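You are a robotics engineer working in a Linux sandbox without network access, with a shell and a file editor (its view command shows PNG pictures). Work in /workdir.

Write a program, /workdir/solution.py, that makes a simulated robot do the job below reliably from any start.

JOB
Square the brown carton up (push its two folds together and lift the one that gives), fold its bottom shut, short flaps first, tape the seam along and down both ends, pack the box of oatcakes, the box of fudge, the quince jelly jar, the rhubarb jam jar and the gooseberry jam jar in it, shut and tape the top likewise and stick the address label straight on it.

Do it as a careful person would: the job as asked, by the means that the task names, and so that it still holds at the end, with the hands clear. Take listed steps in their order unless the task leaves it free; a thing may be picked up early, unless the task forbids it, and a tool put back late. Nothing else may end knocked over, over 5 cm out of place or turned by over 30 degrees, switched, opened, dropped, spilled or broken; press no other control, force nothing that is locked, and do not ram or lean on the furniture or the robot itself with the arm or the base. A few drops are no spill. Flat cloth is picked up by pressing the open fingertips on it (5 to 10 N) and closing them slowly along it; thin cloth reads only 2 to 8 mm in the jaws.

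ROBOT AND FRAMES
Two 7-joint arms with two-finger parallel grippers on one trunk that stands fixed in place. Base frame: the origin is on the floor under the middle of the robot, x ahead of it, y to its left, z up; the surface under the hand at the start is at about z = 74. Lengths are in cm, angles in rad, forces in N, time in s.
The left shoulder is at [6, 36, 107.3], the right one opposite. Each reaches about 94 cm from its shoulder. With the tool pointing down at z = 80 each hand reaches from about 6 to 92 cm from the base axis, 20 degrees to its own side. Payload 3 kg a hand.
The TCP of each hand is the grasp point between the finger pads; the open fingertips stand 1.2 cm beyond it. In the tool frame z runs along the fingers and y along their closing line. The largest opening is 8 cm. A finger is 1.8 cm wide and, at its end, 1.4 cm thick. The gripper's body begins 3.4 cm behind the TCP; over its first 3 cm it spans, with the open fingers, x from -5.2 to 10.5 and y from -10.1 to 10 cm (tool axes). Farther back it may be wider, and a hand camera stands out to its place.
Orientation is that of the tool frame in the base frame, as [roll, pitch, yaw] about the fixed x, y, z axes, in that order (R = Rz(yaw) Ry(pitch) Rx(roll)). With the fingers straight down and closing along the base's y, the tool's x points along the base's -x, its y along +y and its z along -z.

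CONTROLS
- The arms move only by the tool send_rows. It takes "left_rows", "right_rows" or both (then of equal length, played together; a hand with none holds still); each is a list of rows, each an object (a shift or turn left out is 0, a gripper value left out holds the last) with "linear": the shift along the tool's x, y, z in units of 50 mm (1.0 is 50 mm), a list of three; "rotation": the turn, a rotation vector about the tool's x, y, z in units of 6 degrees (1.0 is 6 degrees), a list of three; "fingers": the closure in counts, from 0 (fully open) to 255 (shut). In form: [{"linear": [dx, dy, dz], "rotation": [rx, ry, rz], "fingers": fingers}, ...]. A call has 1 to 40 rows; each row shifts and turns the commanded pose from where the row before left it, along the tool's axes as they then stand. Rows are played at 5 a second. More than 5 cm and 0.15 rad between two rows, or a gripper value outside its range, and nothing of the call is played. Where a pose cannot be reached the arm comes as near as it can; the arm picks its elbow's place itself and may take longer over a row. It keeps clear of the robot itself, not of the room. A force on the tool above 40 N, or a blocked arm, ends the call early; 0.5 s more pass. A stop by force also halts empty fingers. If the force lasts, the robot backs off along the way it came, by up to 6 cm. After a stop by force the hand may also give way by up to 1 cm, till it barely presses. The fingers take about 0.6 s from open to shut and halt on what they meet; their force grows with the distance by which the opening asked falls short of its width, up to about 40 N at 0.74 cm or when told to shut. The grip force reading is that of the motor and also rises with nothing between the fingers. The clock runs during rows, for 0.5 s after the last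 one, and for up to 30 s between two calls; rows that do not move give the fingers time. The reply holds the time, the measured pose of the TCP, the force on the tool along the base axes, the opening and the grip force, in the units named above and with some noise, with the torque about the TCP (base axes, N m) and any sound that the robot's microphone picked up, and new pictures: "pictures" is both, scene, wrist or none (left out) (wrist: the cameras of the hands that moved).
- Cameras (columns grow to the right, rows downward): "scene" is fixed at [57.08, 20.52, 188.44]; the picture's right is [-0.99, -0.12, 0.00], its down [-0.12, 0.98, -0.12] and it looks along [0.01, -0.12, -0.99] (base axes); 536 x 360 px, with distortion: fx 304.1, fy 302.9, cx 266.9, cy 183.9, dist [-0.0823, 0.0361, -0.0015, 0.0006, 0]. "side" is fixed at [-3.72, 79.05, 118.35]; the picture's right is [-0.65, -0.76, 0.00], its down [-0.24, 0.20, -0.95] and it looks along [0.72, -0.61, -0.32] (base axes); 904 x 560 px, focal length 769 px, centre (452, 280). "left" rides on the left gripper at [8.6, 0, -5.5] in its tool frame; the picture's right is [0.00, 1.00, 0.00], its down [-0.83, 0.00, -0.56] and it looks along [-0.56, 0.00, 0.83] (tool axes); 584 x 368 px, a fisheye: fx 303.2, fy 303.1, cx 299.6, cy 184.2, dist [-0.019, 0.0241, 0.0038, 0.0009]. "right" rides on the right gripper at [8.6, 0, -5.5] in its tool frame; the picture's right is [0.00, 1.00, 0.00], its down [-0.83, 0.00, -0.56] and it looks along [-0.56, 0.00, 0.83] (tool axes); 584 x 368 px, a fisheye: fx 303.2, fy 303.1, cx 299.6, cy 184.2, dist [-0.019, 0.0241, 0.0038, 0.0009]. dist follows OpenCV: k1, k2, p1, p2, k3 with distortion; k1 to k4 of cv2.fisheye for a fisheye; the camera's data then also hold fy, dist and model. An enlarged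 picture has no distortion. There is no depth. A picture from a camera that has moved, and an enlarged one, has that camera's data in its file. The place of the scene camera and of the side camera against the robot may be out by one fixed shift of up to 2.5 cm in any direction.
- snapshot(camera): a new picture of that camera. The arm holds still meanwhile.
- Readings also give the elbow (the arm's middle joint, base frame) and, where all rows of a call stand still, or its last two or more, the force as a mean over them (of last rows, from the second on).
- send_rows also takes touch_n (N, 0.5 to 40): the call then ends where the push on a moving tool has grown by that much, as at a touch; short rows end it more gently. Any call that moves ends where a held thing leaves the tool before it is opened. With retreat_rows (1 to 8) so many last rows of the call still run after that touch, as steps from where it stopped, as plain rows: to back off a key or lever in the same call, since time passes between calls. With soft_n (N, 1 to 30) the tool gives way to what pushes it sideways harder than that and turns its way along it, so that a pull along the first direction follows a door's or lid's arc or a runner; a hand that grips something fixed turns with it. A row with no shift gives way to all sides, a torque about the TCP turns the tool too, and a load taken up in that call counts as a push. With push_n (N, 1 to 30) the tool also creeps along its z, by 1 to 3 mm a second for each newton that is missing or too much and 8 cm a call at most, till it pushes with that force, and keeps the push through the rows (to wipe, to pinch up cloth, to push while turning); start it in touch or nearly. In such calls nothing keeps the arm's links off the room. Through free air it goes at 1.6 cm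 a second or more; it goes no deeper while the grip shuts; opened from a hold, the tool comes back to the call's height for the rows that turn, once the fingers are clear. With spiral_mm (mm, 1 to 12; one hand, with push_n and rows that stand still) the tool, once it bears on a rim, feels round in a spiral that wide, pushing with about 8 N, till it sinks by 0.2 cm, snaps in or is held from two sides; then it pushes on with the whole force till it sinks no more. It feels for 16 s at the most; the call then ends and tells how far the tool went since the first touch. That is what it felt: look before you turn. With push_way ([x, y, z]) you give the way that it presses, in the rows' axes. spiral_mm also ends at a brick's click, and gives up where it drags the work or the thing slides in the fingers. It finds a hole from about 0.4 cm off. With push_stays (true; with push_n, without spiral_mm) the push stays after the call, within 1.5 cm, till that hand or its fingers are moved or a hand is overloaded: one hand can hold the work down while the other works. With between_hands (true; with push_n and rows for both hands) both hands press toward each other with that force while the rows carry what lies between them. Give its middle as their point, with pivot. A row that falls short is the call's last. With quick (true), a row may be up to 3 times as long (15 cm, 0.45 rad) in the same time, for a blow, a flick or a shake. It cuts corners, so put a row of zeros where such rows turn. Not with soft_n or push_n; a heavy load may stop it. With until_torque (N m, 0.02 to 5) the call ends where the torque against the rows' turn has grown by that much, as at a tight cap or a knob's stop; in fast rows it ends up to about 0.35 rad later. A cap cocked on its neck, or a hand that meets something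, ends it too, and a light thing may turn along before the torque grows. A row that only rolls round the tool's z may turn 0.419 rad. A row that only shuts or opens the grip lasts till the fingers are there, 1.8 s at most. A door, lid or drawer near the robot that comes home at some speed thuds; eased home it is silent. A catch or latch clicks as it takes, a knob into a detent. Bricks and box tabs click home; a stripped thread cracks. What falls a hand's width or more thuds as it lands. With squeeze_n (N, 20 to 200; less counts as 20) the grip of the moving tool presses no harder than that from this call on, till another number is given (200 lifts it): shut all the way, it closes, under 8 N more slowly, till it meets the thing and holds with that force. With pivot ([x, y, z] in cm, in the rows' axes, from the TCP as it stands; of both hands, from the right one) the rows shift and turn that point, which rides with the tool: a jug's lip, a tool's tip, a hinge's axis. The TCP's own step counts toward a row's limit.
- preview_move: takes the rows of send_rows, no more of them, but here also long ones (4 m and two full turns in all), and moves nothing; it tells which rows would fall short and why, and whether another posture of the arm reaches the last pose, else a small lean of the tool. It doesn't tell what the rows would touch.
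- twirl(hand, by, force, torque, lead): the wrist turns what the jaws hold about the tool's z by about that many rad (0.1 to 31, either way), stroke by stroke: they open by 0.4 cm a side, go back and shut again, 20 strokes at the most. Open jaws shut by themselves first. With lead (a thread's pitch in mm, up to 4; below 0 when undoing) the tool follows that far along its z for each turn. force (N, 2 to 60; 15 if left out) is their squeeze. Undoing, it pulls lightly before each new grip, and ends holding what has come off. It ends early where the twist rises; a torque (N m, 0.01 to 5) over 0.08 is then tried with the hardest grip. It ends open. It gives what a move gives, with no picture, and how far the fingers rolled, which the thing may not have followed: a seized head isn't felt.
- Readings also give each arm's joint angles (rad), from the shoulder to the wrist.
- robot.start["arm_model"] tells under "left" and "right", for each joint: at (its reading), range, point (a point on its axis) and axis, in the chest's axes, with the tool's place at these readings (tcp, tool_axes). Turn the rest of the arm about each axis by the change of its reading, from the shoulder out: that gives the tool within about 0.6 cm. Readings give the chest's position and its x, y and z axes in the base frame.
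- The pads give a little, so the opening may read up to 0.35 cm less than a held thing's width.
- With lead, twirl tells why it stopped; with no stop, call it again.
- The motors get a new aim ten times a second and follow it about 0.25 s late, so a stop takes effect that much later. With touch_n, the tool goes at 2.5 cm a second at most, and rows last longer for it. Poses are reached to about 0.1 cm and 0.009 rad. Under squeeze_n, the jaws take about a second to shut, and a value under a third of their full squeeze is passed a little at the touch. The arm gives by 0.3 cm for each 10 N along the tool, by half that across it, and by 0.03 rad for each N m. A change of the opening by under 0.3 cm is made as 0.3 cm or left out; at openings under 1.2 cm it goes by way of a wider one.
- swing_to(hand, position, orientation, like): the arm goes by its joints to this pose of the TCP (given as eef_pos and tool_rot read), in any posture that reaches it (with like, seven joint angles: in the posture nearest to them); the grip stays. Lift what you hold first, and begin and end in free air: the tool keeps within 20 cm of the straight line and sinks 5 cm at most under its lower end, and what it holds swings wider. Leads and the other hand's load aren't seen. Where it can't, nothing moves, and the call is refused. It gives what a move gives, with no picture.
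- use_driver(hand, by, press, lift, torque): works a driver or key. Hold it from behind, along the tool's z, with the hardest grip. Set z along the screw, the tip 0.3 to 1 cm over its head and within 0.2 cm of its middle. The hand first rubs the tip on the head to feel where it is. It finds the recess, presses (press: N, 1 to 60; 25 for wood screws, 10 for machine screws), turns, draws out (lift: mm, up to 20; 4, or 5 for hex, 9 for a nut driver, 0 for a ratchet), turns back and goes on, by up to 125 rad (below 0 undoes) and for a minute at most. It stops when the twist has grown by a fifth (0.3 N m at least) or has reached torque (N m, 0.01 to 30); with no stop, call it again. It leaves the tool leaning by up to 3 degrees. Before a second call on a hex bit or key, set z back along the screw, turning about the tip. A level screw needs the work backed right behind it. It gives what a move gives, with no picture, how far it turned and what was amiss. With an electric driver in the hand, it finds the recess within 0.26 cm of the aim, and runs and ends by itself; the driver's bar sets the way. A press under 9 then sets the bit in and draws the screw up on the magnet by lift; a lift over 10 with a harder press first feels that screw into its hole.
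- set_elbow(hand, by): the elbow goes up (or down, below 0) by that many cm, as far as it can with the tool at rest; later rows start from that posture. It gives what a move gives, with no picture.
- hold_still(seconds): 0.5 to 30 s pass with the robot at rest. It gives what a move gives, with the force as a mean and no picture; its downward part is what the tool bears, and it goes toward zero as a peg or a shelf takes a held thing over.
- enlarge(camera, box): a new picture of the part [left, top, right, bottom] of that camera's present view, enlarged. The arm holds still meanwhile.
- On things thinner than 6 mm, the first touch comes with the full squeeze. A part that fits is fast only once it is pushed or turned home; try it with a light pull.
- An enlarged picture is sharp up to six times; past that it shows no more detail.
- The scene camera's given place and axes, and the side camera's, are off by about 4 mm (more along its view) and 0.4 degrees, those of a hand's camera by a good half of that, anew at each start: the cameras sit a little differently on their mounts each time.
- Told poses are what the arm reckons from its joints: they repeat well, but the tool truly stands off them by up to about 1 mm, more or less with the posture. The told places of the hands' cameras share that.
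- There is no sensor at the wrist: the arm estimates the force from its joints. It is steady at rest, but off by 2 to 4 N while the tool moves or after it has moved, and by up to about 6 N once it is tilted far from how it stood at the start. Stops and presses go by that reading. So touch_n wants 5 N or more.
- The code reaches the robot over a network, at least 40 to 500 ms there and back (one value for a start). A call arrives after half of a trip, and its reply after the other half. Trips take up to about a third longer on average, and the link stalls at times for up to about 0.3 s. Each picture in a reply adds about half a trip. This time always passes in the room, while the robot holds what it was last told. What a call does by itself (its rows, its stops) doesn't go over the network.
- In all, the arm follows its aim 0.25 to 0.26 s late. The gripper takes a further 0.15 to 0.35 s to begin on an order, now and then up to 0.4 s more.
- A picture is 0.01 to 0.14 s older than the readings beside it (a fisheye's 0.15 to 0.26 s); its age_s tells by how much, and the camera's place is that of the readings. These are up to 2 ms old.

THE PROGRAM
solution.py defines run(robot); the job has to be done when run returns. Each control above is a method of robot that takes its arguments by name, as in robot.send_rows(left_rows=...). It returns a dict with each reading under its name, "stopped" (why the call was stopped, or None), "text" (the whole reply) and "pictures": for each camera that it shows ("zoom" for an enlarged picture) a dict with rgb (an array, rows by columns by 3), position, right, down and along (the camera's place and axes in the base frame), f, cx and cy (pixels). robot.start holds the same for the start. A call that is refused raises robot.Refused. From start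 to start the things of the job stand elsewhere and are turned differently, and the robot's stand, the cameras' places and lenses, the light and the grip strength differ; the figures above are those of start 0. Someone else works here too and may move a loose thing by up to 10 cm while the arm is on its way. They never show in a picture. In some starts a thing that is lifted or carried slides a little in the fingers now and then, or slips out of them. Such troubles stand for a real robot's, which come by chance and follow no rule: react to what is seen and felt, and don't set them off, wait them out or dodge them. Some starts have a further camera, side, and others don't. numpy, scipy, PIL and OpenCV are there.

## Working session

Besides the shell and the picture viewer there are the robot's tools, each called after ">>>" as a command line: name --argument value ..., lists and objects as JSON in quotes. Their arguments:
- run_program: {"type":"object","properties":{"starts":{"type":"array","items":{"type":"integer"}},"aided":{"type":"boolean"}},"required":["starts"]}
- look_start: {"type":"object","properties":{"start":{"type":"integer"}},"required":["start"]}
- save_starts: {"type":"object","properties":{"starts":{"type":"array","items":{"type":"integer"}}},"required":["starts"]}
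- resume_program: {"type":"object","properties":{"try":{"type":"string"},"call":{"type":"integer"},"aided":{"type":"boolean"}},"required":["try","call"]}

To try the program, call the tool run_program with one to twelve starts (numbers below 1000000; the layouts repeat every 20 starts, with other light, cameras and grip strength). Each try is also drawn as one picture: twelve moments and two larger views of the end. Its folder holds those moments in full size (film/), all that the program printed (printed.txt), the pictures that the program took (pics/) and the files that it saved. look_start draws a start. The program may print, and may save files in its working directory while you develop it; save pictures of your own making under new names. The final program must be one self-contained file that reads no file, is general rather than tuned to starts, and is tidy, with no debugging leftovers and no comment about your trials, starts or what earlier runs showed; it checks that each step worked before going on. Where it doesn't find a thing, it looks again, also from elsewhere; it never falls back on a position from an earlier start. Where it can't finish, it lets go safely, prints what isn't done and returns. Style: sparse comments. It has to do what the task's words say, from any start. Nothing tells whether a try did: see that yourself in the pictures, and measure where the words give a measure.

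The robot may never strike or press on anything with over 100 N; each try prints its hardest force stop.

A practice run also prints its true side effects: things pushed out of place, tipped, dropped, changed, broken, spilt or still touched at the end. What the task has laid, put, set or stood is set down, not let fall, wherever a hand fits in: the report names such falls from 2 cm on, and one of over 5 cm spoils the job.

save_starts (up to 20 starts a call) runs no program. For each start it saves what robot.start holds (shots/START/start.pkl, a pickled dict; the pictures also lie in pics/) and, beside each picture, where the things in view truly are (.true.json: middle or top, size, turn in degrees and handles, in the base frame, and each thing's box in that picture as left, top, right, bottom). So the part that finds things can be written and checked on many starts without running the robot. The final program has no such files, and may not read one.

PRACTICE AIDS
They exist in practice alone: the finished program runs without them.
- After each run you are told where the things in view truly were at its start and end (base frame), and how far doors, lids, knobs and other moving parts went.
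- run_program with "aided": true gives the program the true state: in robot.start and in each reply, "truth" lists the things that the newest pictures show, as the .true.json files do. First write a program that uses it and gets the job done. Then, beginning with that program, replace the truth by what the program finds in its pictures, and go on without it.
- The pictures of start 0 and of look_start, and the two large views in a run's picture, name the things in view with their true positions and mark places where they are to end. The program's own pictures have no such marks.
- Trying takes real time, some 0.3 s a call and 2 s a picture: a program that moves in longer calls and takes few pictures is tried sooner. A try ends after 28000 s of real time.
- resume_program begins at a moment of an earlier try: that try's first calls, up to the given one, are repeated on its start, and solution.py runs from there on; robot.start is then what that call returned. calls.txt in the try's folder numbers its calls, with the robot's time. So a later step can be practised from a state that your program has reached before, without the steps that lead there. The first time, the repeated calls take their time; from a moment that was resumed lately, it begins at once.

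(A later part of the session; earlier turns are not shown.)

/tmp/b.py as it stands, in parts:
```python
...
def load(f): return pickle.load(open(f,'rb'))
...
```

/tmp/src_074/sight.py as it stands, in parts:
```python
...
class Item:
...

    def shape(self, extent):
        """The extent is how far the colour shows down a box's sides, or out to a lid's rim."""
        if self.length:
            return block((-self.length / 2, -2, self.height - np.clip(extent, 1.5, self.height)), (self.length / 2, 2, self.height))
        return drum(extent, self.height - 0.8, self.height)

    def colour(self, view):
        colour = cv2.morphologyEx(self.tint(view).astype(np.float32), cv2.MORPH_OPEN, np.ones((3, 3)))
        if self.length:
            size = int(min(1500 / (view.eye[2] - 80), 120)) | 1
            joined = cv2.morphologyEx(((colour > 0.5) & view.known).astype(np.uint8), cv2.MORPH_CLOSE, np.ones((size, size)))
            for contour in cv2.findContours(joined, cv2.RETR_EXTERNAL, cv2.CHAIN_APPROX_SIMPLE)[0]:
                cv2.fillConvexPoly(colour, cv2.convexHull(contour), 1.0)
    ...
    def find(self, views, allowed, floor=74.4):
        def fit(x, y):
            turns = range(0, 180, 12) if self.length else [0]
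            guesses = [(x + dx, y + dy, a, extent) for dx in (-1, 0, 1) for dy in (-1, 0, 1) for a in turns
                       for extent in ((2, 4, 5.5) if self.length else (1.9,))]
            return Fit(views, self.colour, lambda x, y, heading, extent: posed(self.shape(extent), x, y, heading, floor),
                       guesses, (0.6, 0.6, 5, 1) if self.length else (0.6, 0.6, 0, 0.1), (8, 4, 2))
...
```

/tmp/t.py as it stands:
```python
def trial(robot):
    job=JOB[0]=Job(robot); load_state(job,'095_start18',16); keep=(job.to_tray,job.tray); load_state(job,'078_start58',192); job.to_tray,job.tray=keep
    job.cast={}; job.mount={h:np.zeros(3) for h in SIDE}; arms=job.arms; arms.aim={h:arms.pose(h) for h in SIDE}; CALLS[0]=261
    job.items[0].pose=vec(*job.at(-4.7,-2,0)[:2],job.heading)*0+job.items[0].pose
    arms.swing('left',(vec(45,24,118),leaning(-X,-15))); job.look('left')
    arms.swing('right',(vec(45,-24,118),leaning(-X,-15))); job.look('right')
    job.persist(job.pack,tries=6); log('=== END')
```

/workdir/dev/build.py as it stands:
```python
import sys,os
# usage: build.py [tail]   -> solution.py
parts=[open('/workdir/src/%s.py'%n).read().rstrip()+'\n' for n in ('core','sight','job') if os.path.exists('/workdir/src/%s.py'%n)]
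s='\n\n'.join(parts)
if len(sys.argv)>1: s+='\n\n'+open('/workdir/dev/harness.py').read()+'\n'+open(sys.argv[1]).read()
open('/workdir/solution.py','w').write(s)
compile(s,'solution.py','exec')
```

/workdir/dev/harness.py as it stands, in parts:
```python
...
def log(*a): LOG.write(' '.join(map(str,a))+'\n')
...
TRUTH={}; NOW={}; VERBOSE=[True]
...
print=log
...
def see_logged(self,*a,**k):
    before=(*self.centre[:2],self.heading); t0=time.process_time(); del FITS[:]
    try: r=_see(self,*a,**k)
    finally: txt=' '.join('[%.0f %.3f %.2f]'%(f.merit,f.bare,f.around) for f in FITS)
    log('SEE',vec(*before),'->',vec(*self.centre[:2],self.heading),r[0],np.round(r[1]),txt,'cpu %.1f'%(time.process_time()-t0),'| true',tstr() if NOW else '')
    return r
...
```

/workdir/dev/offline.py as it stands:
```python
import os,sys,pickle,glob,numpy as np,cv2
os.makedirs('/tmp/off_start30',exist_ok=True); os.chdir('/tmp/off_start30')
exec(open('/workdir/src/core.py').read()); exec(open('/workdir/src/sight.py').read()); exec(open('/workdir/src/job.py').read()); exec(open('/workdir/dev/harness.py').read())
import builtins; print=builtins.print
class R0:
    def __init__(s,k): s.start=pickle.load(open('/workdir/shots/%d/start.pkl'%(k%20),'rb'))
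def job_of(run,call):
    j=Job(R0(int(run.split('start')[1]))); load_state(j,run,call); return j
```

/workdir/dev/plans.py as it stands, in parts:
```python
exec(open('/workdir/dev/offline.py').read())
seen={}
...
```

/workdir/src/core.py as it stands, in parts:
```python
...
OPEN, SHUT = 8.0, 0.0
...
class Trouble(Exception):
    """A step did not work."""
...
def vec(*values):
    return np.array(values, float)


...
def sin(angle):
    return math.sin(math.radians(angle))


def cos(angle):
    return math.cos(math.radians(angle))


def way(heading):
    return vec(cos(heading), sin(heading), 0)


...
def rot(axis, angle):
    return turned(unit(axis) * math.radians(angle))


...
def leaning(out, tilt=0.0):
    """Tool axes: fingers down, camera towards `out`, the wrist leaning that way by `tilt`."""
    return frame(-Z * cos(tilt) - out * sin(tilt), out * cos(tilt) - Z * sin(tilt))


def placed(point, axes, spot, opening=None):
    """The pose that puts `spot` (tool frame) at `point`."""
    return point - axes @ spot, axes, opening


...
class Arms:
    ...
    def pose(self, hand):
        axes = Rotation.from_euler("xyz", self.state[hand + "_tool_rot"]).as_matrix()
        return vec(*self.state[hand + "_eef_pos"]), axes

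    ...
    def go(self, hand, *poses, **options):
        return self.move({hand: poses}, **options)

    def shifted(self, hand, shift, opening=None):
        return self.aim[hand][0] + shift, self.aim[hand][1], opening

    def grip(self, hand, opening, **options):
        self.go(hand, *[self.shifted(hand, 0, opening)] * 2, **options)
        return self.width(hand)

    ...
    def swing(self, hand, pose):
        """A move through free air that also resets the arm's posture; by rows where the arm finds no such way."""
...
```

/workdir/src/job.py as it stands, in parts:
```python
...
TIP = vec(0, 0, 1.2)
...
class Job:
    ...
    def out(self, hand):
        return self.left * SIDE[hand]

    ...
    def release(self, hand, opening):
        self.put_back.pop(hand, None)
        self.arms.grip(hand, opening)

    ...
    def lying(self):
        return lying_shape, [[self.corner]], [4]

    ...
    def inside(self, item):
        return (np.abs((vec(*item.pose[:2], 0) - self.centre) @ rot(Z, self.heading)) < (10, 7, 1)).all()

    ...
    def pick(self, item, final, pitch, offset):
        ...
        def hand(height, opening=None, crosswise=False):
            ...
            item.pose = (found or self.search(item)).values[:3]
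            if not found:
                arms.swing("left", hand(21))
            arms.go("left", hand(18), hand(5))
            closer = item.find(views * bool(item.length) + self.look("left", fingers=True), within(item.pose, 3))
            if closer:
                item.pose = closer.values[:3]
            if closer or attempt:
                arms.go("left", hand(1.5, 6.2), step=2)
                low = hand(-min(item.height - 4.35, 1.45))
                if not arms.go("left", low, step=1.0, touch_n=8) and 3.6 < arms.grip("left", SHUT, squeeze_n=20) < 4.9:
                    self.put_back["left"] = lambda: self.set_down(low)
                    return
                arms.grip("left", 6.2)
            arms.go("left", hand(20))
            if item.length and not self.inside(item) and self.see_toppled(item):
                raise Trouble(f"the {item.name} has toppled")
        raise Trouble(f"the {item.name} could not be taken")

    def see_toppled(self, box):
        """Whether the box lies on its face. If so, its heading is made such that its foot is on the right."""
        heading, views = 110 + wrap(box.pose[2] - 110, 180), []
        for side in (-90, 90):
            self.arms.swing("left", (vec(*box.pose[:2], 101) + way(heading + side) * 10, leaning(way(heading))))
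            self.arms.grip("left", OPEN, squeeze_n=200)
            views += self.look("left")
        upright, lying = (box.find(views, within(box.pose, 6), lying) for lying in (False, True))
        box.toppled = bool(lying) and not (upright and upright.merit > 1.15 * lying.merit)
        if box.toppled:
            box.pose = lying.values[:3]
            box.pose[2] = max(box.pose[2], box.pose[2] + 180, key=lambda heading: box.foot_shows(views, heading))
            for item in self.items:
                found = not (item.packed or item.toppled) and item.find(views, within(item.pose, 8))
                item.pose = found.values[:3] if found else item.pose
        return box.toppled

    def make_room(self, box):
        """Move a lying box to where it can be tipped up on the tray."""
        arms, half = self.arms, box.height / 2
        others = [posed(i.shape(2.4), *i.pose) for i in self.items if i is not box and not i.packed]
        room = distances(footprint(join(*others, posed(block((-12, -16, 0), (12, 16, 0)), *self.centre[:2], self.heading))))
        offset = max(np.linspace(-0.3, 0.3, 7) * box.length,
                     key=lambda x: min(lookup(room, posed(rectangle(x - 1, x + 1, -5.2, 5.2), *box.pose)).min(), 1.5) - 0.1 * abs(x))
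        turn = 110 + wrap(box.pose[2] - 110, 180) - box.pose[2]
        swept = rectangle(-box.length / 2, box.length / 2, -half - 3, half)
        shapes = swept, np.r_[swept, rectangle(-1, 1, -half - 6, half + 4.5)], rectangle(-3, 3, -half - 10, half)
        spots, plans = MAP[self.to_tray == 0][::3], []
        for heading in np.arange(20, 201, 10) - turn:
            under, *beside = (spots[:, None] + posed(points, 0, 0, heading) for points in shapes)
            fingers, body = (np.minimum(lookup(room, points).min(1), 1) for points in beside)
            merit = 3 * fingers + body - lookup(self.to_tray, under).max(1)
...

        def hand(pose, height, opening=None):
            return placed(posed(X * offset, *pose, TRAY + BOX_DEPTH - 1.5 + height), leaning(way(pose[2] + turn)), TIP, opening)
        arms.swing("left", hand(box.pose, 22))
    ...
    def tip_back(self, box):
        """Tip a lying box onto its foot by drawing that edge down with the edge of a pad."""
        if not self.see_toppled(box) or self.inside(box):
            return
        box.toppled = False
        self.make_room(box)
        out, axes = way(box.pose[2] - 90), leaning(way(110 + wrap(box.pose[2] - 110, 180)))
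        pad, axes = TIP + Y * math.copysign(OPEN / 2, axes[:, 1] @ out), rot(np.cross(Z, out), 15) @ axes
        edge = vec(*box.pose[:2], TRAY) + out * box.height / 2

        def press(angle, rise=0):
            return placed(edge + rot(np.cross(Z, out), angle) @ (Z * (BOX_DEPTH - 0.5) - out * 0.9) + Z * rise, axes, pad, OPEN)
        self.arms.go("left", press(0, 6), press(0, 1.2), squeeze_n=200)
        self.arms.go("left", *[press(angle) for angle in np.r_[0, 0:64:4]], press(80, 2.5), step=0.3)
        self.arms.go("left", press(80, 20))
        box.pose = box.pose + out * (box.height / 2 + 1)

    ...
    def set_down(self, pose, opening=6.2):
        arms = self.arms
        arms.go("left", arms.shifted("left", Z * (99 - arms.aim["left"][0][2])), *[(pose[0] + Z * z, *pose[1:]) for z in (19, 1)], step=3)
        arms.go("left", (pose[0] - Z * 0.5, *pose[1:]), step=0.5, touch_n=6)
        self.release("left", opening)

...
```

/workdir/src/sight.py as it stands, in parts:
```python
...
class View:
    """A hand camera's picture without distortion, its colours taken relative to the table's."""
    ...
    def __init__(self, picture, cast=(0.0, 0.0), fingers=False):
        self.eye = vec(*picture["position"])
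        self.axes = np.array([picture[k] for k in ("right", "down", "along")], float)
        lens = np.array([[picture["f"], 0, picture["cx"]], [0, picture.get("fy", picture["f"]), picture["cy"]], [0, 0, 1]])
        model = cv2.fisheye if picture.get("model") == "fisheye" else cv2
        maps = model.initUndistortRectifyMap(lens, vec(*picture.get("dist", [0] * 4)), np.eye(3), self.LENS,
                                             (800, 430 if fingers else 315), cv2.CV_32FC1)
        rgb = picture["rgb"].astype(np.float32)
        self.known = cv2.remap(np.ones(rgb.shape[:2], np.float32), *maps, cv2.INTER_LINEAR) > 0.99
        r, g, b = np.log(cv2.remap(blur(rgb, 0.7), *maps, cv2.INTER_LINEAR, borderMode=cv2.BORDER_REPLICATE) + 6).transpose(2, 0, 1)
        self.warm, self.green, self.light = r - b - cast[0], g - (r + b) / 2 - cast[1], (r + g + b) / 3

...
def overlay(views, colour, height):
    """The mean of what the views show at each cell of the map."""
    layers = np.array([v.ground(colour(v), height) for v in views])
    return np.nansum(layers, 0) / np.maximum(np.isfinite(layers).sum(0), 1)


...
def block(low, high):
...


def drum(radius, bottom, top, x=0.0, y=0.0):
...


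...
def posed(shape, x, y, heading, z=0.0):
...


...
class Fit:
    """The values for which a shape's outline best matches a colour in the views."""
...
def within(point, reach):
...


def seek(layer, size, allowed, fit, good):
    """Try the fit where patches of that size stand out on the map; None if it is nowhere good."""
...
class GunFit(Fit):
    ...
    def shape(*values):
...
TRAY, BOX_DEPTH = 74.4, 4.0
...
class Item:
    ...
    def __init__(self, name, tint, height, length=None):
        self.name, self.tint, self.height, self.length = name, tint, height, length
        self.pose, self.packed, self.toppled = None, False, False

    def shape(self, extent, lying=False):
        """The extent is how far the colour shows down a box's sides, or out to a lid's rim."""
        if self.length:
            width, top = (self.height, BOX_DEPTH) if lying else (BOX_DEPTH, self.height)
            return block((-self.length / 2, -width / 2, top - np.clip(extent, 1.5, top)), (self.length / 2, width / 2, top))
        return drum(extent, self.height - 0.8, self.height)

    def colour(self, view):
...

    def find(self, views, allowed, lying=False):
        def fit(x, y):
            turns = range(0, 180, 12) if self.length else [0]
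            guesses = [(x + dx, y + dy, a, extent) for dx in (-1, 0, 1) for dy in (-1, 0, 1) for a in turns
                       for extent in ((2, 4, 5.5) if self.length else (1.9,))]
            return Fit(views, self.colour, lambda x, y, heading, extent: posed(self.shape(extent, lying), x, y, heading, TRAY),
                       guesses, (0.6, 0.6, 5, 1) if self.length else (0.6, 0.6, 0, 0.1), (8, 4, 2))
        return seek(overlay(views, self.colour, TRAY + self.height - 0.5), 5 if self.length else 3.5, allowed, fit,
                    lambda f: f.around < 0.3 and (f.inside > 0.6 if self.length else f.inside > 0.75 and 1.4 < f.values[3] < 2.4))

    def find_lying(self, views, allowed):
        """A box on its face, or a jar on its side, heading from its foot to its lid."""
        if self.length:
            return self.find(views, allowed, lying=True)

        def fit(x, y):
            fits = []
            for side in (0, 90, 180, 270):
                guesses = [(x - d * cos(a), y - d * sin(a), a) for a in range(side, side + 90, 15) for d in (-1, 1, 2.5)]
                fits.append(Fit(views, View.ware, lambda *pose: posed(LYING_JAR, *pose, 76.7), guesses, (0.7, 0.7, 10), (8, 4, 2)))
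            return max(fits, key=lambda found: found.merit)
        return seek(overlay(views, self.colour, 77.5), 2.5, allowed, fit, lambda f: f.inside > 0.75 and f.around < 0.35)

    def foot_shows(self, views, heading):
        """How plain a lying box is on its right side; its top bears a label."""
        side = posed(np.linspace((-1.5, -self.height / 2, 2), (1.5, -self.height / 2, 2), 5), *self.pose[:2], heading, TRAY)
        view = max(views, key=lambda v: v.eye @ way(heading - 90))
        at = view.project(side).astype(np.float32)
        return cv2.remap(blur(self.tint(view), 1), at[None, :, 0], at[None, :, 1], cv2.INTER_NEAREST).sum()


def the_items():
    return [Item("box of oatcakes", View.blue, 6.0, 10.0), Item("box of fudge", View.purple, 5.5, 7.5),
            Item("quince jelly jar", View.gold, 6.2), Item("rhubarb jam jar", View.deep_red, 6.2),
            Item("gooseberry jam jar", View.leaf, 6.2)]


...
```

View /tmp/m.png

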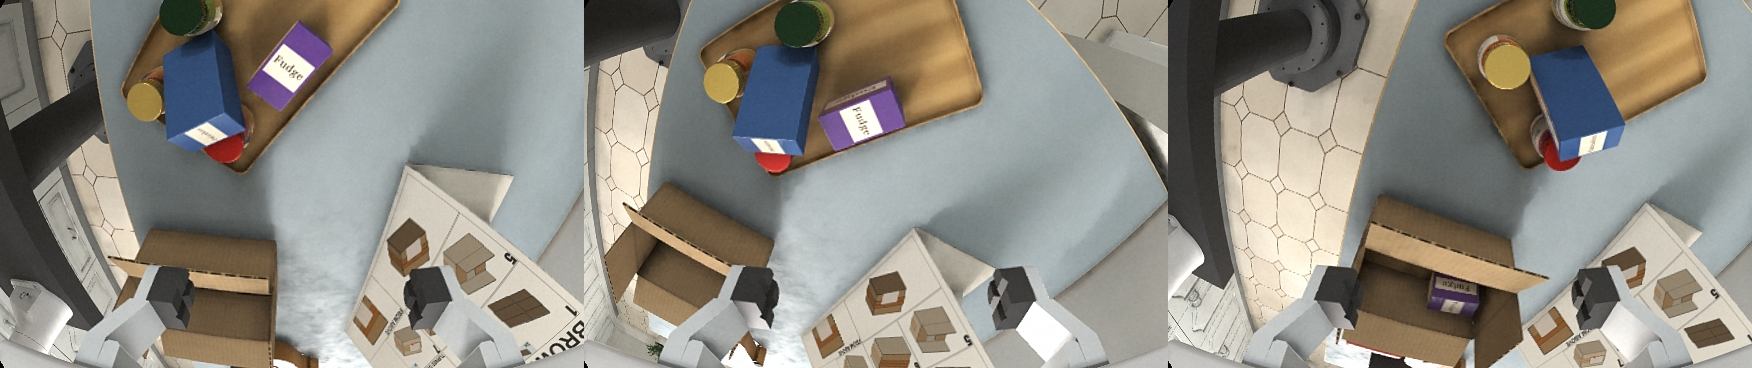

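```bash
cd /workdir; python3 - <<'E'
s=open('src/sight.py').read()
def rep(a,b):
    global s
    assert s.count(a)==1,a
    s=s.replace(a,b)
rep("def shape(self, extent, lying=False):","def shape(self, extent):")
rep("""            width, top = (self.height, BOX_DEPTH) if lying else (BOX_DEPTH, self.height)
            return block((-self.length / 2, -width / 2, top - np.clip(extent, 1.5, top)), (self.length / 2, width / 2, top))
        return drum(extent, self.height - 0.8, self.height)
""","""            return block((-self.length / 2, -2, self.height - np.clip(extent, 1.5, self.height)), (self.length / 2, 2, self.height))
        return drum(extent, self.height - 0.8, self.height)

    def on_face(self, slope):
        \"\"\"A toppled box; one end may rest on something.\"\"\"
        half = vec(self.length, self.height, BOX_DEPTH) / 2
        solid = block(-half, half) @ rot(Y, slope)
        return solid - Z * solid[..., 2].min()
""")
rep("def find(self, views, allowed, lying=False):","def find(self, views, allowed):")
rep("self.shape(extent, lying)","self.shape(extent)")
rep('''        """A box on its face, or a jar on its side, heading from its foot to its lid."""
        if self.length:
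            return self.find(views, allowed, lying=True)

        def fit(x, y):
''','''        """A box on its face, or a jar on its side, heading from its foot to its lid."""
        def fit_box(x, y):
            guesses = product(x + vec(-2, -1, 0, 1, 2), y + vec(-2, -1, 0, 1, 2), range(0, 180, 15), range(-60, 61, 20))
            return Fit(views, self.colour, lambda x, y, heading, slope: posed(self.on_face(slope), x, y, heading, TRAY),
                       guesses, (0.6, 0.6, 6, 8), (8, 4, 2))
        if self.length:
            return seek(overlay(views, self.colour, TRAY + 5), 5, allowed, fit_box, lambda f: f.inside > 0.6 and f.around < 0.3)

        def fit(x, y):
''')
rep('''    def foot_shows(self, views, heading):
        """How plain a lying box is on its right side; its top bears a label."""
        side = posed(np.linspace((-1.5, -self.height / 2, 2), (1.5, -self.height / 2, 2), 5), *self.pose[:2], heading, TRAY)
''','''    def foot_shows(self, views, heading, slope):
        """How plain a toppled box is on its right side; its top bears a label."""
        side = posed(self.on_face(slope)[0].mean(0) + np.linspace((-1.5, -self.height / 2, 0), (1.5, -self.height / 2, 0), 5),
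                     *self.pose[:2], heading, TRAY)
''')
open('src/sight.py','w').write(s)
E
cat > /tmp/ev.py <<'E'
exec(open('/workdir/dev/offline.py').read())
items={i.name:i for i in the_items()}
for run in sorted(glob.glob('/workdir/runs/09[02356]*')):
    fs=sorted(glob.glob(run+'/shot_*see_toppled*')); out=[]
    for a,b in list(zip(fs[::2],fs[1::2]))[:12:2]:
        vs=[]
        for f in (a,b):
            d=pickle.load(open(f,'rb')); p=dict(d['pic']); p['rgb']=cv2.imdecode(p['rgb'],1); p['position']=vec(*p['position'])+d['pose']['left'][1]@d['mount']['left']; vs.append(View(p,d['cast']['left']))
        n=min(('box of oatcakes','box of fudge'),key=lambda n:np.linalg.norm(vec(*d['all'][n]['centre'])[:2]-d['pose']['left'][0][:2])+(0 if d['all'][n]['tilt']>20 else 8)); t=d['all'][n]
        t0=time.process_time(); it=items[n]; al=within(vec(*t['centre']),6); u,l=it.find(vs,al),it.find_lying(vs,al)
        if not l: out.append('NONE'); continue
        c=vec(*l.values[:2],TRAY+it.on_face(l.values[3])[0,:,2].mean())
        out.append('%s t%d u/l=%.2f s%.0f e%s'%(n[7:10],t['tilt'],(u.merit if u else 0)/l.merit,l.values[3],np.round(c-t['centre'],1)))
    if out: print(run[-11:],*out,'cpu %.1f'%(time.process_time()-t0),sep=' | ')
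E
python3 /tmp/ev.py
```

```text
/090_start1 | fud t90 u/l=0.79 s-8 e[-0.1 -0.1  0.5] | fud t90 u/l=0.52 s-4 e[-0.  -0.1  0.3] | fud t90 u/l=0.88 s42 e[-0.4 -0.5  2. ] | fud t90 u/l=0.88 s39 e[-0.4 -0.4  1.9] | cpu 0.5
090_start18 | oat t90 u/l=0.76 s-0 e[-0.2 -0.   0. ] | oat t90 u/l=0.88 s0 e[ 0.3 -0.2  0. ] | cpu 0.6
/092_start2 | oat t0 u/l=1.18 s10 e[-0.6 -0.3 -0.2] | cpu 0.5
093_start18 | oat t90 u/l=0.77 s-0 e[-0.2  0.1  0. ] | oat t90 u/l=0.77 s-0 e[0.5 0.1 0. ] | oat t87 u/l=0.73 s3 e[ 0.1  0.1 -0.1] | oat t90 u/l=0.74 s1 e[0.4 0.1 0.1] | oat t90 u/l=0.80 s-0 e[0.5 0.1 0. ] | cpu 0.5
/095_start1 | fud t90 u/l=0.72 s-5 e[-0.1 -0.   0.3] | fud t90 u/l=0.75 s-5 e[-0.1 -0.   0.3] | cpu 0.5
095_start18 | oat t90 u/l=0.95 s-2 e[ 0.3 -0.4  0.2] | oat t90 u/l=0.76 s-0 e[-0.2  0.   0. ] | oat t90 u/l=0.89 s1 e[ 0.6 -0.1  0. ] | oat t90 u/l=0.82 s-1 e[ 0.6 -0.1  0.1] | oat t90 u/l=0.92 s-2 e[ 0.3 -0.3  0.2] | oat t90 u/l=0.92 s-2 e[ 0.5 -0.5  0.1] | cpu 0.5
/095_start2 | oat t90 u/l=0.94 s1 e[-0.  -0.4  0.1] | oat t90 u/l=0.92 s1 e[-0.  -0.4  0.1] | oat t90 u/l=1.01 s-1 e[ 0.1 -0.3  0.1] | oat t90 u/l=1.13 s-0 e[ 0.6 -0.1  0. ] | oat t90 u/l=0.97 s-1 e[ 0.1 -0.3  0. ] | oat t90 u/l=1.02 s0 e[0.6 0.  0. ] | cpu 0.5
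96_start158 | oat t90 u/l=0.35 s-52 e[-0.3 -0.2  0.2] | oat t90 u/l=0.36 s-51 e[-0.2 -0.3  0.1] | oat t90 u/l=0.34 s-58 e[-0.2 -0.3 -0. ] | oat t90 u/l=0.41 s-58 e[-0.2 -0.3 -0. ] | oat t90 u/l=0.41 s-56 e[-0.1 -0.3 -0. ] | oat t90 u/l=0.38 s-57 e[-0.1 -0.3 -0. ] | cpu 0.7
```

```bash
cd /workdir && python3 - <<'E'
s=open('src/sight.py').read()
def rep(a,b):
    global s
    assert s.count(a)==1,a
    s=s.replace(a,b)
rep('''    def on_face(self, slope):
        """A toppled box; one end may rest on something."""
        half = vec(self.length, self.height, BOX_DEPTH) / 2
        solid = block(-half, half) @ rot(Y, slope)
        return solid - Z * solid[..., 2].min()
''','''    def on_face(self, slope, extent=BOX_DEPTH):
        """A toppled box; one end may rest on something."""
        half = vec(self.length, self.height, BOX_DEPTH) / 2
        solid = block(Z * (BOX_DEPTH - np.clip(extent, 1.5, BOX_DEPTH)) - half, half) @ rot(Y, slope)
        return solid + Z * (half[0] * abs(sin(slope)) + half[2] * cos(slope))
''')
rep('''            guesses = product(x + vec(-2, -1, 0, 1, 2), y + vec(-2, -1, 0, 1, 2), range(0, 180, 15), range(-60, 61, 20))
            return Fit(views, self.colour, lambda x, y, heading, slope: posed(self.on_face(slope), x, y, heading, TRAY),
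                       guesses, (0.6, 0.6, 6, 8), (8, 4, 2))
''','''            flat, leant = (Fit(views, self.colour, lambda x, y, heading, *form: posed(self.on_face(*form), x, y, heading, TRAY),
                               product(x + vec(-2, -1, 0, 1, 2), y + vec(-2, -1, 0, 1, 2), range(0, 180, 12), slopes, extents),
                               (0.6, 0.6, 5, *spreads), (8, 4, 2))
                           for slopes, extents, spreads in (([0], [2, 4], (0, 1)), ([-60, -40, -20, 20, 40, 60], [4], (8, 0))))
            self.dbg = leant.merit / flat.merit
            return leant if leant.merit > 1.15 * flat.merit else flat
''')
open('src/sight.py','w').write(s)
E
sed -i "s/out.append('%s t%d u\/l=%.2f s%.0f e%s'%(n\[7:10\],t\['tilt'\],/out.append('%s t%d %.2f u\/l=%.2f s%.0f e%s'%(n[7:10],t['tilt'],it.dbg,/" /tmp/ev.py; python3 /tmp/ev.py
```

```text
/090_start1 | fud t90 0.99 u/l=0.71 s0 e[-0.4 -0.3  0. ] | fud t90 0.86 u/l=0.47 s0 e[-0.2 -0.3  0. ] | fud t90 0.74 u/l=0.66 s0 e[-0.2 -0.3  0. ] | fud t90 0.73 u/l=0.65 s0 e[-0.2 -0.3  0. ] | cpu 0.7
090_start18 | oat t90 1.04 u/l=0.78 s0 e[ 0.  -0.1  0. ] | oat t90 0.67 u/l=0.76 s0 e[ 0.2 -0.1  0. ] | cpu 0.8
/092_start2 | oat t0 1.19 u/l=1.18 s9 e[-0.6 -0.3 -0.2] | cpu 0.8
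093_start18 | oat t90 0.73 u/l=0.83 s0 e[ 0.2 -0.1  0. ] | oat t90 0.93 u/l=0.70 s0 e[0.2 0.  0. ] | oat t87 0.66 u/l=0.47 s0 e[ 0.1 -0.  -0.4] | oat t90 1.06 u/l=0.72 s0 e[0.4 0.1 0. ] | oat t90 1.06 u/l=0.80 s0 e[0.1 0.  0. ] | cpu 0.8
/095_start1 | fud t90 0.67 u/l=0.68 s0 e[ 0.  -0.3  0. ] | fud t90 0.72 u/l=0.68 s0 e[ 0.1 -0.4  0. ] | cpu 0.7
095_start18 | oat t90 0.88 u/l=0.85 s0 e[ 0.2 -0.1  0. ] | oat t90 0.90 u/l=0.80 s0 e[ 0.4 -0.2  0. ] | oat t90 0.85 u/l=0.75 s0 e[-0.   0.1  0. ] | oat t90 0.84 u/l=0.70 s0 e[0.2 0.  0. ] | oat t90 1.07 u/l=0.87 s0 e[ 0.2 -0.   0. ] | oat t90 1.00 u/l=0.79 s0 e[-0.1  0.1  0. ] | cpu 0.8
/095_start2 | oat t90 0.80 u/l=0.92 s0 e[-0.3  0.   0. ] | oat t90 1.00 u/l=0.93 s0 e[-0.2  0.   0. ] | oat t90 0.79 u/l=0.89 s0 e[-0.1  0.   0. ] | oat t90 0.74 u/l=0.92 s0 e[ 0.1 -0.3  0. ] | oat t90 1.02 u/l=0.99 s0 e[-0.2  0.1  0. ] | oat t90 0.84 u/l=0.85 s0 e[ 0.1 -0.4  0. ] | cpu 0.8
96_start158 | oat t90 2.02 u/l=0.35 s-52 e[-0.3 -0.2  0.2] | oat t90 2.57 u/l=0.36 s-51 e[-0.2 -0.3  0.1] | oat t90 2.63 u/l=0.34 s-57 e[-0.2 -0.3 -0. ] | oat t90 2.51 u/l=0.40 s-59 e[-0.2 -0.3  0. ] | oat t90 2.39 u/l=0.41 s-56 e[-0.1 -0.3 -0. ] | oat t90 2.43 u/l=0.37 s-59 e[-0.2 -0.3  0. ] | cpu 0.9
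```

```bash
cd /workdir && python3 - <<'E'
s=open('src/sight.py').read()
def rep(a,b):
    global s
    assert s.count(a)==1,a
    s=s.replace(a,b)
rep("            self.dbg = leant.merit / flat.merit\n","")
rep("leant.merit > 1.15 * flat.merit","leant.merit > 1.35 * flat.merit")
rep("        self.pose, self.packed, self.toppled = None, False, False\n","        self.pose, self.packed, self.toppled, self.slope = None, False, False, 0.0\n")
rep('''    def foot_shows(self, views, heading, slope):
        """How plain a toppled box is on its right side; its top bears a label."""
        side = posed(self.on_face(slope)[0].mean(0) + np.linspace((-1.5, -self.height / 2, 0), (1.5, -self.height / 2, 0), 5),
                     *self.pose[:2], heading, TRAY)
''','''    def foot_shows(self, views, heading):
        """How plain a toppled box is on its right side; its top bears a label."""
        middle = self.on_face(self.slope)[0].mean(0) - Y * self.height / 2
        side = posed(np.linspace(middle - X * 1.5, middle + X * 1.5, 5), *self.pose[:2], heading, TRAY)
''')
open('src/sight.py','w').write(s)
s=open('src/job.py').read()
rep('''                arms.go("left", hand(1.5, 6.2), step=2)
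                low = hand(-min(item.height - 4.35, 1.45))
                if not arms.go("left", low, step=1.0, touch_n=8) and 3.6 < arms.grip("left", SHUT, squeeze_n=20) < 4.9:
''','''                low = hand(-min(item.height - 4.35, 1.45))
                blocked = arms.go("left", hand(1.5, 6.2), step=2, touch_n=15) or arms.go("left", low, step=1.0, touch_n=8)
                if not blocked and 3.6 < arms.grip("left", SHUT, squeeze_n=20) < 4.9:
''')
rep("upright, lying = (box.find(views, within(box.pose, 6), lying) for lying in (False, True))","upright, lying = (find(views, within(box.pose, 6)) for find in (box.find, box.find_lying))")
rep('''            box.pose = lying.values[:3]
            box.pose[2] = max(box.pose[2], box.pose[2] + 180, key=lambda heading: box.foot_shows(views, heading))
''','''            box.pose, box.slope = lying.values[:3], lying.values[3]
            if box.foot_shows(views, box.pose[2] + 180) > box.foot_shows(views, box.pose[2]):
                box.pose, box.slope = box.pose + (0, 0, 180), -box.slope
''')
rep('''        offset = max(np.linspace(-0.3, 0.3, 7) * box.length,
''','''        offset = max((vec(0.25) * np.sign(box.slope) if box.slope else np.linspace(-0.3, 0.3, 7)) * box.length,
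''')
a=s.index("        def hand(pose, height, opening=None):\n            return placed(posed(X * offset"); b=s.index("        out, axes = way(box.pose[2] - 90)")
s=s[:a]+'''        def hand(pose, height, opening=None, back=0):
            point = posed(X * (offset - back), *pose, TRAY + BOX_DEPTH - 1.5 + height)
            return placed(point, leaning(way(pose[2] + turn)), TIP, opening)
        raised = (box.length / 2 + abs(offset)) * sin(box.slope)
        low = hand(box.pose, abs(raised), back=offset * (1 - cos(box.slope)))
        arms.swing("left", (low[0] + Z * 22, low[1]))
        arms.go("left", (low[0] + Z * 5, low[1], box.height + 1.2))
        if arms.go("left", low, step=1.0, touch_n=8) or abs(arms.grip("left", SHUT, squeeze_n=20) - box.height) > 0.6:
            arms.grip("left", box.height + 1.2)
            raise Trouble(f"the {box.name} was missed")
        self.put_back["left"] = lambda: self.set_down(low, box.height + 1.2)
        arms.go("left", *[hand(box.pose + (target - box.pose) * t, 8 + abs(raised)) for t in np.linspace(0, 1, 7)], step=3)
        # A slanting box turns level between the pads as its lower end is drawn along the tray.
        arms.go("left", hand(target, 1 + abs(raised), back=0.8 * raised), hand(target, -0.3), step=0.5, touch_n=12)
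        self.release("left", box.height + 1.2)
        arms.go("left", arms.shifted("left", Z * 8))
        box.pose = target

    def tip_back(self, box):
        """Tip a lying box onto its foot by drawing that edge down with the edge of a pad."""
        for _ in range(2):
            if self.inside(box) or not self.see_toppled(box):
                return
            box.toppled = False
            self.make_room(box)
            if not box.slope:
                break
'''+s[b:]
open('src/job.py','w').write(s)
E
sed -i 's/job.items\[0\].pose=vec.*$/job.items[0].pose=vec(*job.at(-4.7,-2,0)[:2],job.heading)*0+job.items[0].pose/' /tmp/t.py; cat >> /tmp/t.py <<'E'
_st=Job.see_toppled
def st_logged(self,box):
    r=_st(self,box); t=TRUTH[box.name]
    log('TOPPLED',r,box.pose,'slope %.0f'%box.slope,'true',t['centre'],t['yaw'],t['tilt']); return r
Job.see_toppled=st_logged
E
python3 dev/build.py /tmp/t.py && echo built
```

```text
built
```

>>> resume_program --try "089_start158" --call 261 --aided true

```text
start 158: the program ran to its end; ended at 730 s after 158 calls; force stops 0; side effects: none; picture: runs/097_start158/film.png
truly, at the start (base frame, cm): brown carton middle [64.6, -1.6, 74.2], turned -81.0 degrees; box of oatcakes middle [70.1, 37.8, 77.4], turned -35.0 degrees; brown carton inside top [60.4, -2.3, 81.3], turned -81.0 degrees; box of fudge middle [70.9, 26.6, 77.1], turned -35.0 degrees; quince jelly jar middle [57.0, 23.2, 77.5], turned -35.0 degrees; rhubarb jam jar middle [64.9, 18.9, 77.5], turned -35.0 degrees; gooseberry jam jar middle [62.1, 30.6, 77.5], turned -35.0 degrees; address label middle [63.0, -56.2, 81.5], turned -74.0 degrees; brown carton back wall middle [66.9, -15.4, 75.1], turned to 178.0 degrees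 (shut 90.0, open 0.0); preserves tray middle [66.1, 28.5, 74.5], turned -35.0 degrees; brown carton right wall middle [67.4, -18.4, 74.4], turned to 2.0 degrees (shut 90.0, open 0.0); brown carton back bottom flap middle [58.6, -16.8, 75.1], turned to 0.0 degrees (shut 90.0, open 0.0); brown carton right bottom flap middle [59.5, -19.7, 74.4], turned to -0.0 degrees (shut 90.0, open 0.0); brown carton back top flap middle [75.1, -14.1, 75.1], turned to 0.0 degrees (shut 90.0, open 0.0); brown carton right top flap middle [75.2, -17.1, 74.4], turned to -0.0 degrees (shut 90.0, open 0.0); red tape gun middle [67.5, -39.3, 76.9], turned 0.0 degrees
truly, at the end (base frame, cm): brown carton middle [60.4, 0.7, 79.0], turned -1.0 degrees; box of oatcakes middle [56.0, -11.1, 77.7], turned -3.0 degrees; brown carton inside top [60.3, -6.4, 74.8], turned -1.0 degrees; box of fudge middle [65.8, -11.0, 77.5], turned -82.0 degrees; quince jelly jar middle [66.0, -4.4, 77.8], turned -35.0 degrees; rhubarb jam jar middle [60.6, -4.2, 77.5], turned -34.0 degrees; gooseberry jam jar middle [55.3, -4.2, 77.8], turned -84.0 degrees; address label middle [63.0, -56.2, 81.5], turned -74.0 degrees; brown carton left top flap middle [50.4, -6.2, 87.0], turned to 0.3 degrees (shut 90.0, open 0.0); brown carton front top flap middle [60.5, 4.0, 85.1], turned to -68.4 degrees (shut 90.0, open 0.0); brown carton right top flap middle [70.7, -6.7, 87.0], turned to 0.0 degrees (shut 90.0, open 0.0); brown carton back top flap middle [60.5, -17.0, 85.1], turned to -68.8 degrees (shut 90.0, open 0.0); brown carton left wall middle [50.4, -6.2, 79.0], turned to 87.6 degrees (shut 90.0, open 0.0); brown carton back wall middle [60.6, -13.6, 79.0], turned to 92.4 degrees (shut 90.0, open 0.0);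 brown carton left bottom flap middle [53.9, -6.2, 74.5], turned to 89.7 degrees (shut 90.0, open 0.0); brown carton right wall middle [70.7, -6.7, 79.0], turned to 87.6 degrees (shut 90.0, open 0.0)
truly, parts that move: brown carton back wall turns from 90 (shut) to 0 (open) degrees: 178 at the start, 92.4 to 178 on the way, 92.4 at the end; brown carton right wall turns from 90 (shut) to 0 (open) degrees: 2 at the start, 2 to 87.6 on the way, 87.6 at the end; brown carton back bottom flap turns from 90 (shut) to 0 (open) degrees: 0 at the start, 0 to 90.2 on the way, 90.1 at the end; brown carton right bottom flap turns from 90 (shut) to 0 (open) degrees: -0 at the start, -0 to 89.9 on the way, 89.7 at the end; brown carton back top flap turns from 90 (shut) to 0 (open) degrees: 0 at the start, -86.4 to 0 on the way, -68.8 at the end; brown carton right top flap turns from 90 (shut) to 0 (open) degrees: -0 at the start, -0 to -0 on the way, 0 at the end; brown carton front top flap turns from 90 (shut) to 0 (open) degrees: -68.4 at the start, -88.3 to -68.3 on the way, -68.4 at the end; brown carton left top flap turns from 90 (shut) to 0 (open) degrees: 0.3 at the start, 0.3 to 0.3 on the way, 0.3 at the end
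```

```bash
cd /workdir && cp backup/solution_088.py solution.py; grep -E "^PUT|^TOPP|^Trying|FAILED|stopped|REFUSED|make_room|tip_back|set_down|END" runs/097*/log.txt | grep -v ^RETRY | sed 's/ | .*stopped/ stopped/; s/: the force on the tool changed.*//' | cut -c1-190
```

```text
TOPPLED True [ 62.44  23.97 117.95] slope -52 true [62.7, 24.2, 79.4] -63.0 90
Trying again: the box of oatcakes has toppled.
PUT box of fudge {'fudg': (5.3, -4.5, 77.5, 9, 0)}
TOPPLED True [ 62.4   23.87 116.39] slope -51 true [62.7, 24.2, 79.4] -63.0 90
#318 make_room:1688 t=553 L[ 63.1  22.5 105.8] F[1 1 1] w8.02 | [60.4, 0.3, 79.0] -1.0/90 bt=-69 Bw=92 ft=-68 rw=88
#319 make_room:1689 t=555 L[63.2 22.4 89. ] F[0 0 2] w7.18 | [60.4, 0.3, 79.0] -1.0/90 bt=-69 ft=-68 lw=88 rw=88
#320 make_room:1690 t=557 L[63.2 22.4 84. ] F[0 0 3] w7.18 | [60.4, 0.3, 79.0] -1.0/90 bt=-69 ft=-68 rw=88
#321 make_room:1690 t=559 L[63.2 22.4 84. ] F[0 0 3] w5.89
#322 make_room:1694 t=562 L[72.2 31.5 92. ] F[0 0 0] w5.89 | [60.4, 0.3, 79.0] -1.0/90 bt=-69 Bw=92 ft=-68 rw=88
#323 make_room:1696 t=568 L[69.3 31.4 83.3] F[ 0  1 -1] w5.89 stopped in row 24 (left hand)
#325 make_room:1698 t=570 L[69.3 31.4 91.4] F[0 1 1] w7.18
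TOPPLED True [ 67.82  31.47 180.11] slope -0 true [67.6, 31.4, 76.4] 0.0 90
#332 make_room:1688 t=580 L[ 67.9  31.4 100.1] F[1 2 1] w7.98 | [60.4, 0.3, 79.0] -1.0/90 bt=-69 Bw=92 ft=-68 rw=88
#333 make_room:1689 t=583 L[67.8 31.5 83.1] F[0 0 1] w7.18
#334 make_room:1690 t=586 L[67.8 31.5 78. ] F[0 0 1] w7.18
#335 make_room:1690 t=587 L[67.8 31.5 78.1] F[0 0 1] w5.89
#336 make_room:1694 t=590 L[69.  29.6 86. ] F[-1  0 -1] w5.89
#337 make_room:1696 t=593 L[69.1 29.5 78. ] F[-1  2  6] w5.89 | [60.4, 0.3, 79.0] -1.0/90 bt=-69 ft=-68 rw=88
#339 make_room:1698 t=596 L[68.9 29.6 85.7] F[0 1 0] w7.18
#340 tip_back:1716 t=602 L[69.5 28.2 81.2] F[0 0 2] w7.98
#341 tip_back:1717 t=608 L[68.1 32.2 80.6] F[0 0 1] w7.98 | [60.4, 0.3, 79.0] -1.0/90 bt=-69 Bw=92 ft=-68 rw=88
#342 tip_back:1718 t=610 L[68.1 32.2 98.1] F[1 1 2] w7.98 | [60.4, 0.3, 79.0] -1.0/90 bt=-69 Bw=92 ft=-68
PUT box of oatcakes {'oatc': (-4.6, -4.7, 77.7, -2, 0), 'fudg': (5.2, -4.5, 77.5, 9, 0)}
PUT quince jelly jar {'oatc': (-4.3, -5.0, 77.7, -2, 0), 'fudg': (5.3, -4.7, 77.5, 9, 0), 'quin': (5.4, 1.9, 77.8, -34, 0)}
PUT rhubarb jam jar {'oatc': (-4.4, -5.0, 77.7, -2, 0), 'fudg': (5.3, -4.7, 77.5, 9, 0), 'quin': (5.4, 1.8, 77.8, -34, 0), 'rhub': (-0.0, 2.1, 77.5, -33, 0)}
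PUT gooseberry jam jar {'oatc': (-4.6, -5.0, 77.7, -2, 0), 'fudg': (5.2, -4.8, 77.5, 9, 0), 'quin': (5.3, 1.8, 77.8, -34, 0), 'rhub': (-0.1, 1.9, 77.5, -33, 0), 'goos': (-5.4, 1.8, 77.8, 7, 
=== END
```

```bash
cd /workdir && ls && grep -n "PRESS\|dbg\|PLAN" src/*.py; wc -l src/*.py solution.py; cmp solution.py backup/solution_088.py && echo same
```

```text
backup
dev
pics
runs
shots
solution.py
src
start0
   259 src/core.py
  1188 src/job.py
   454 src/sight.py
  1803 solution.py
  3704 total
same
```

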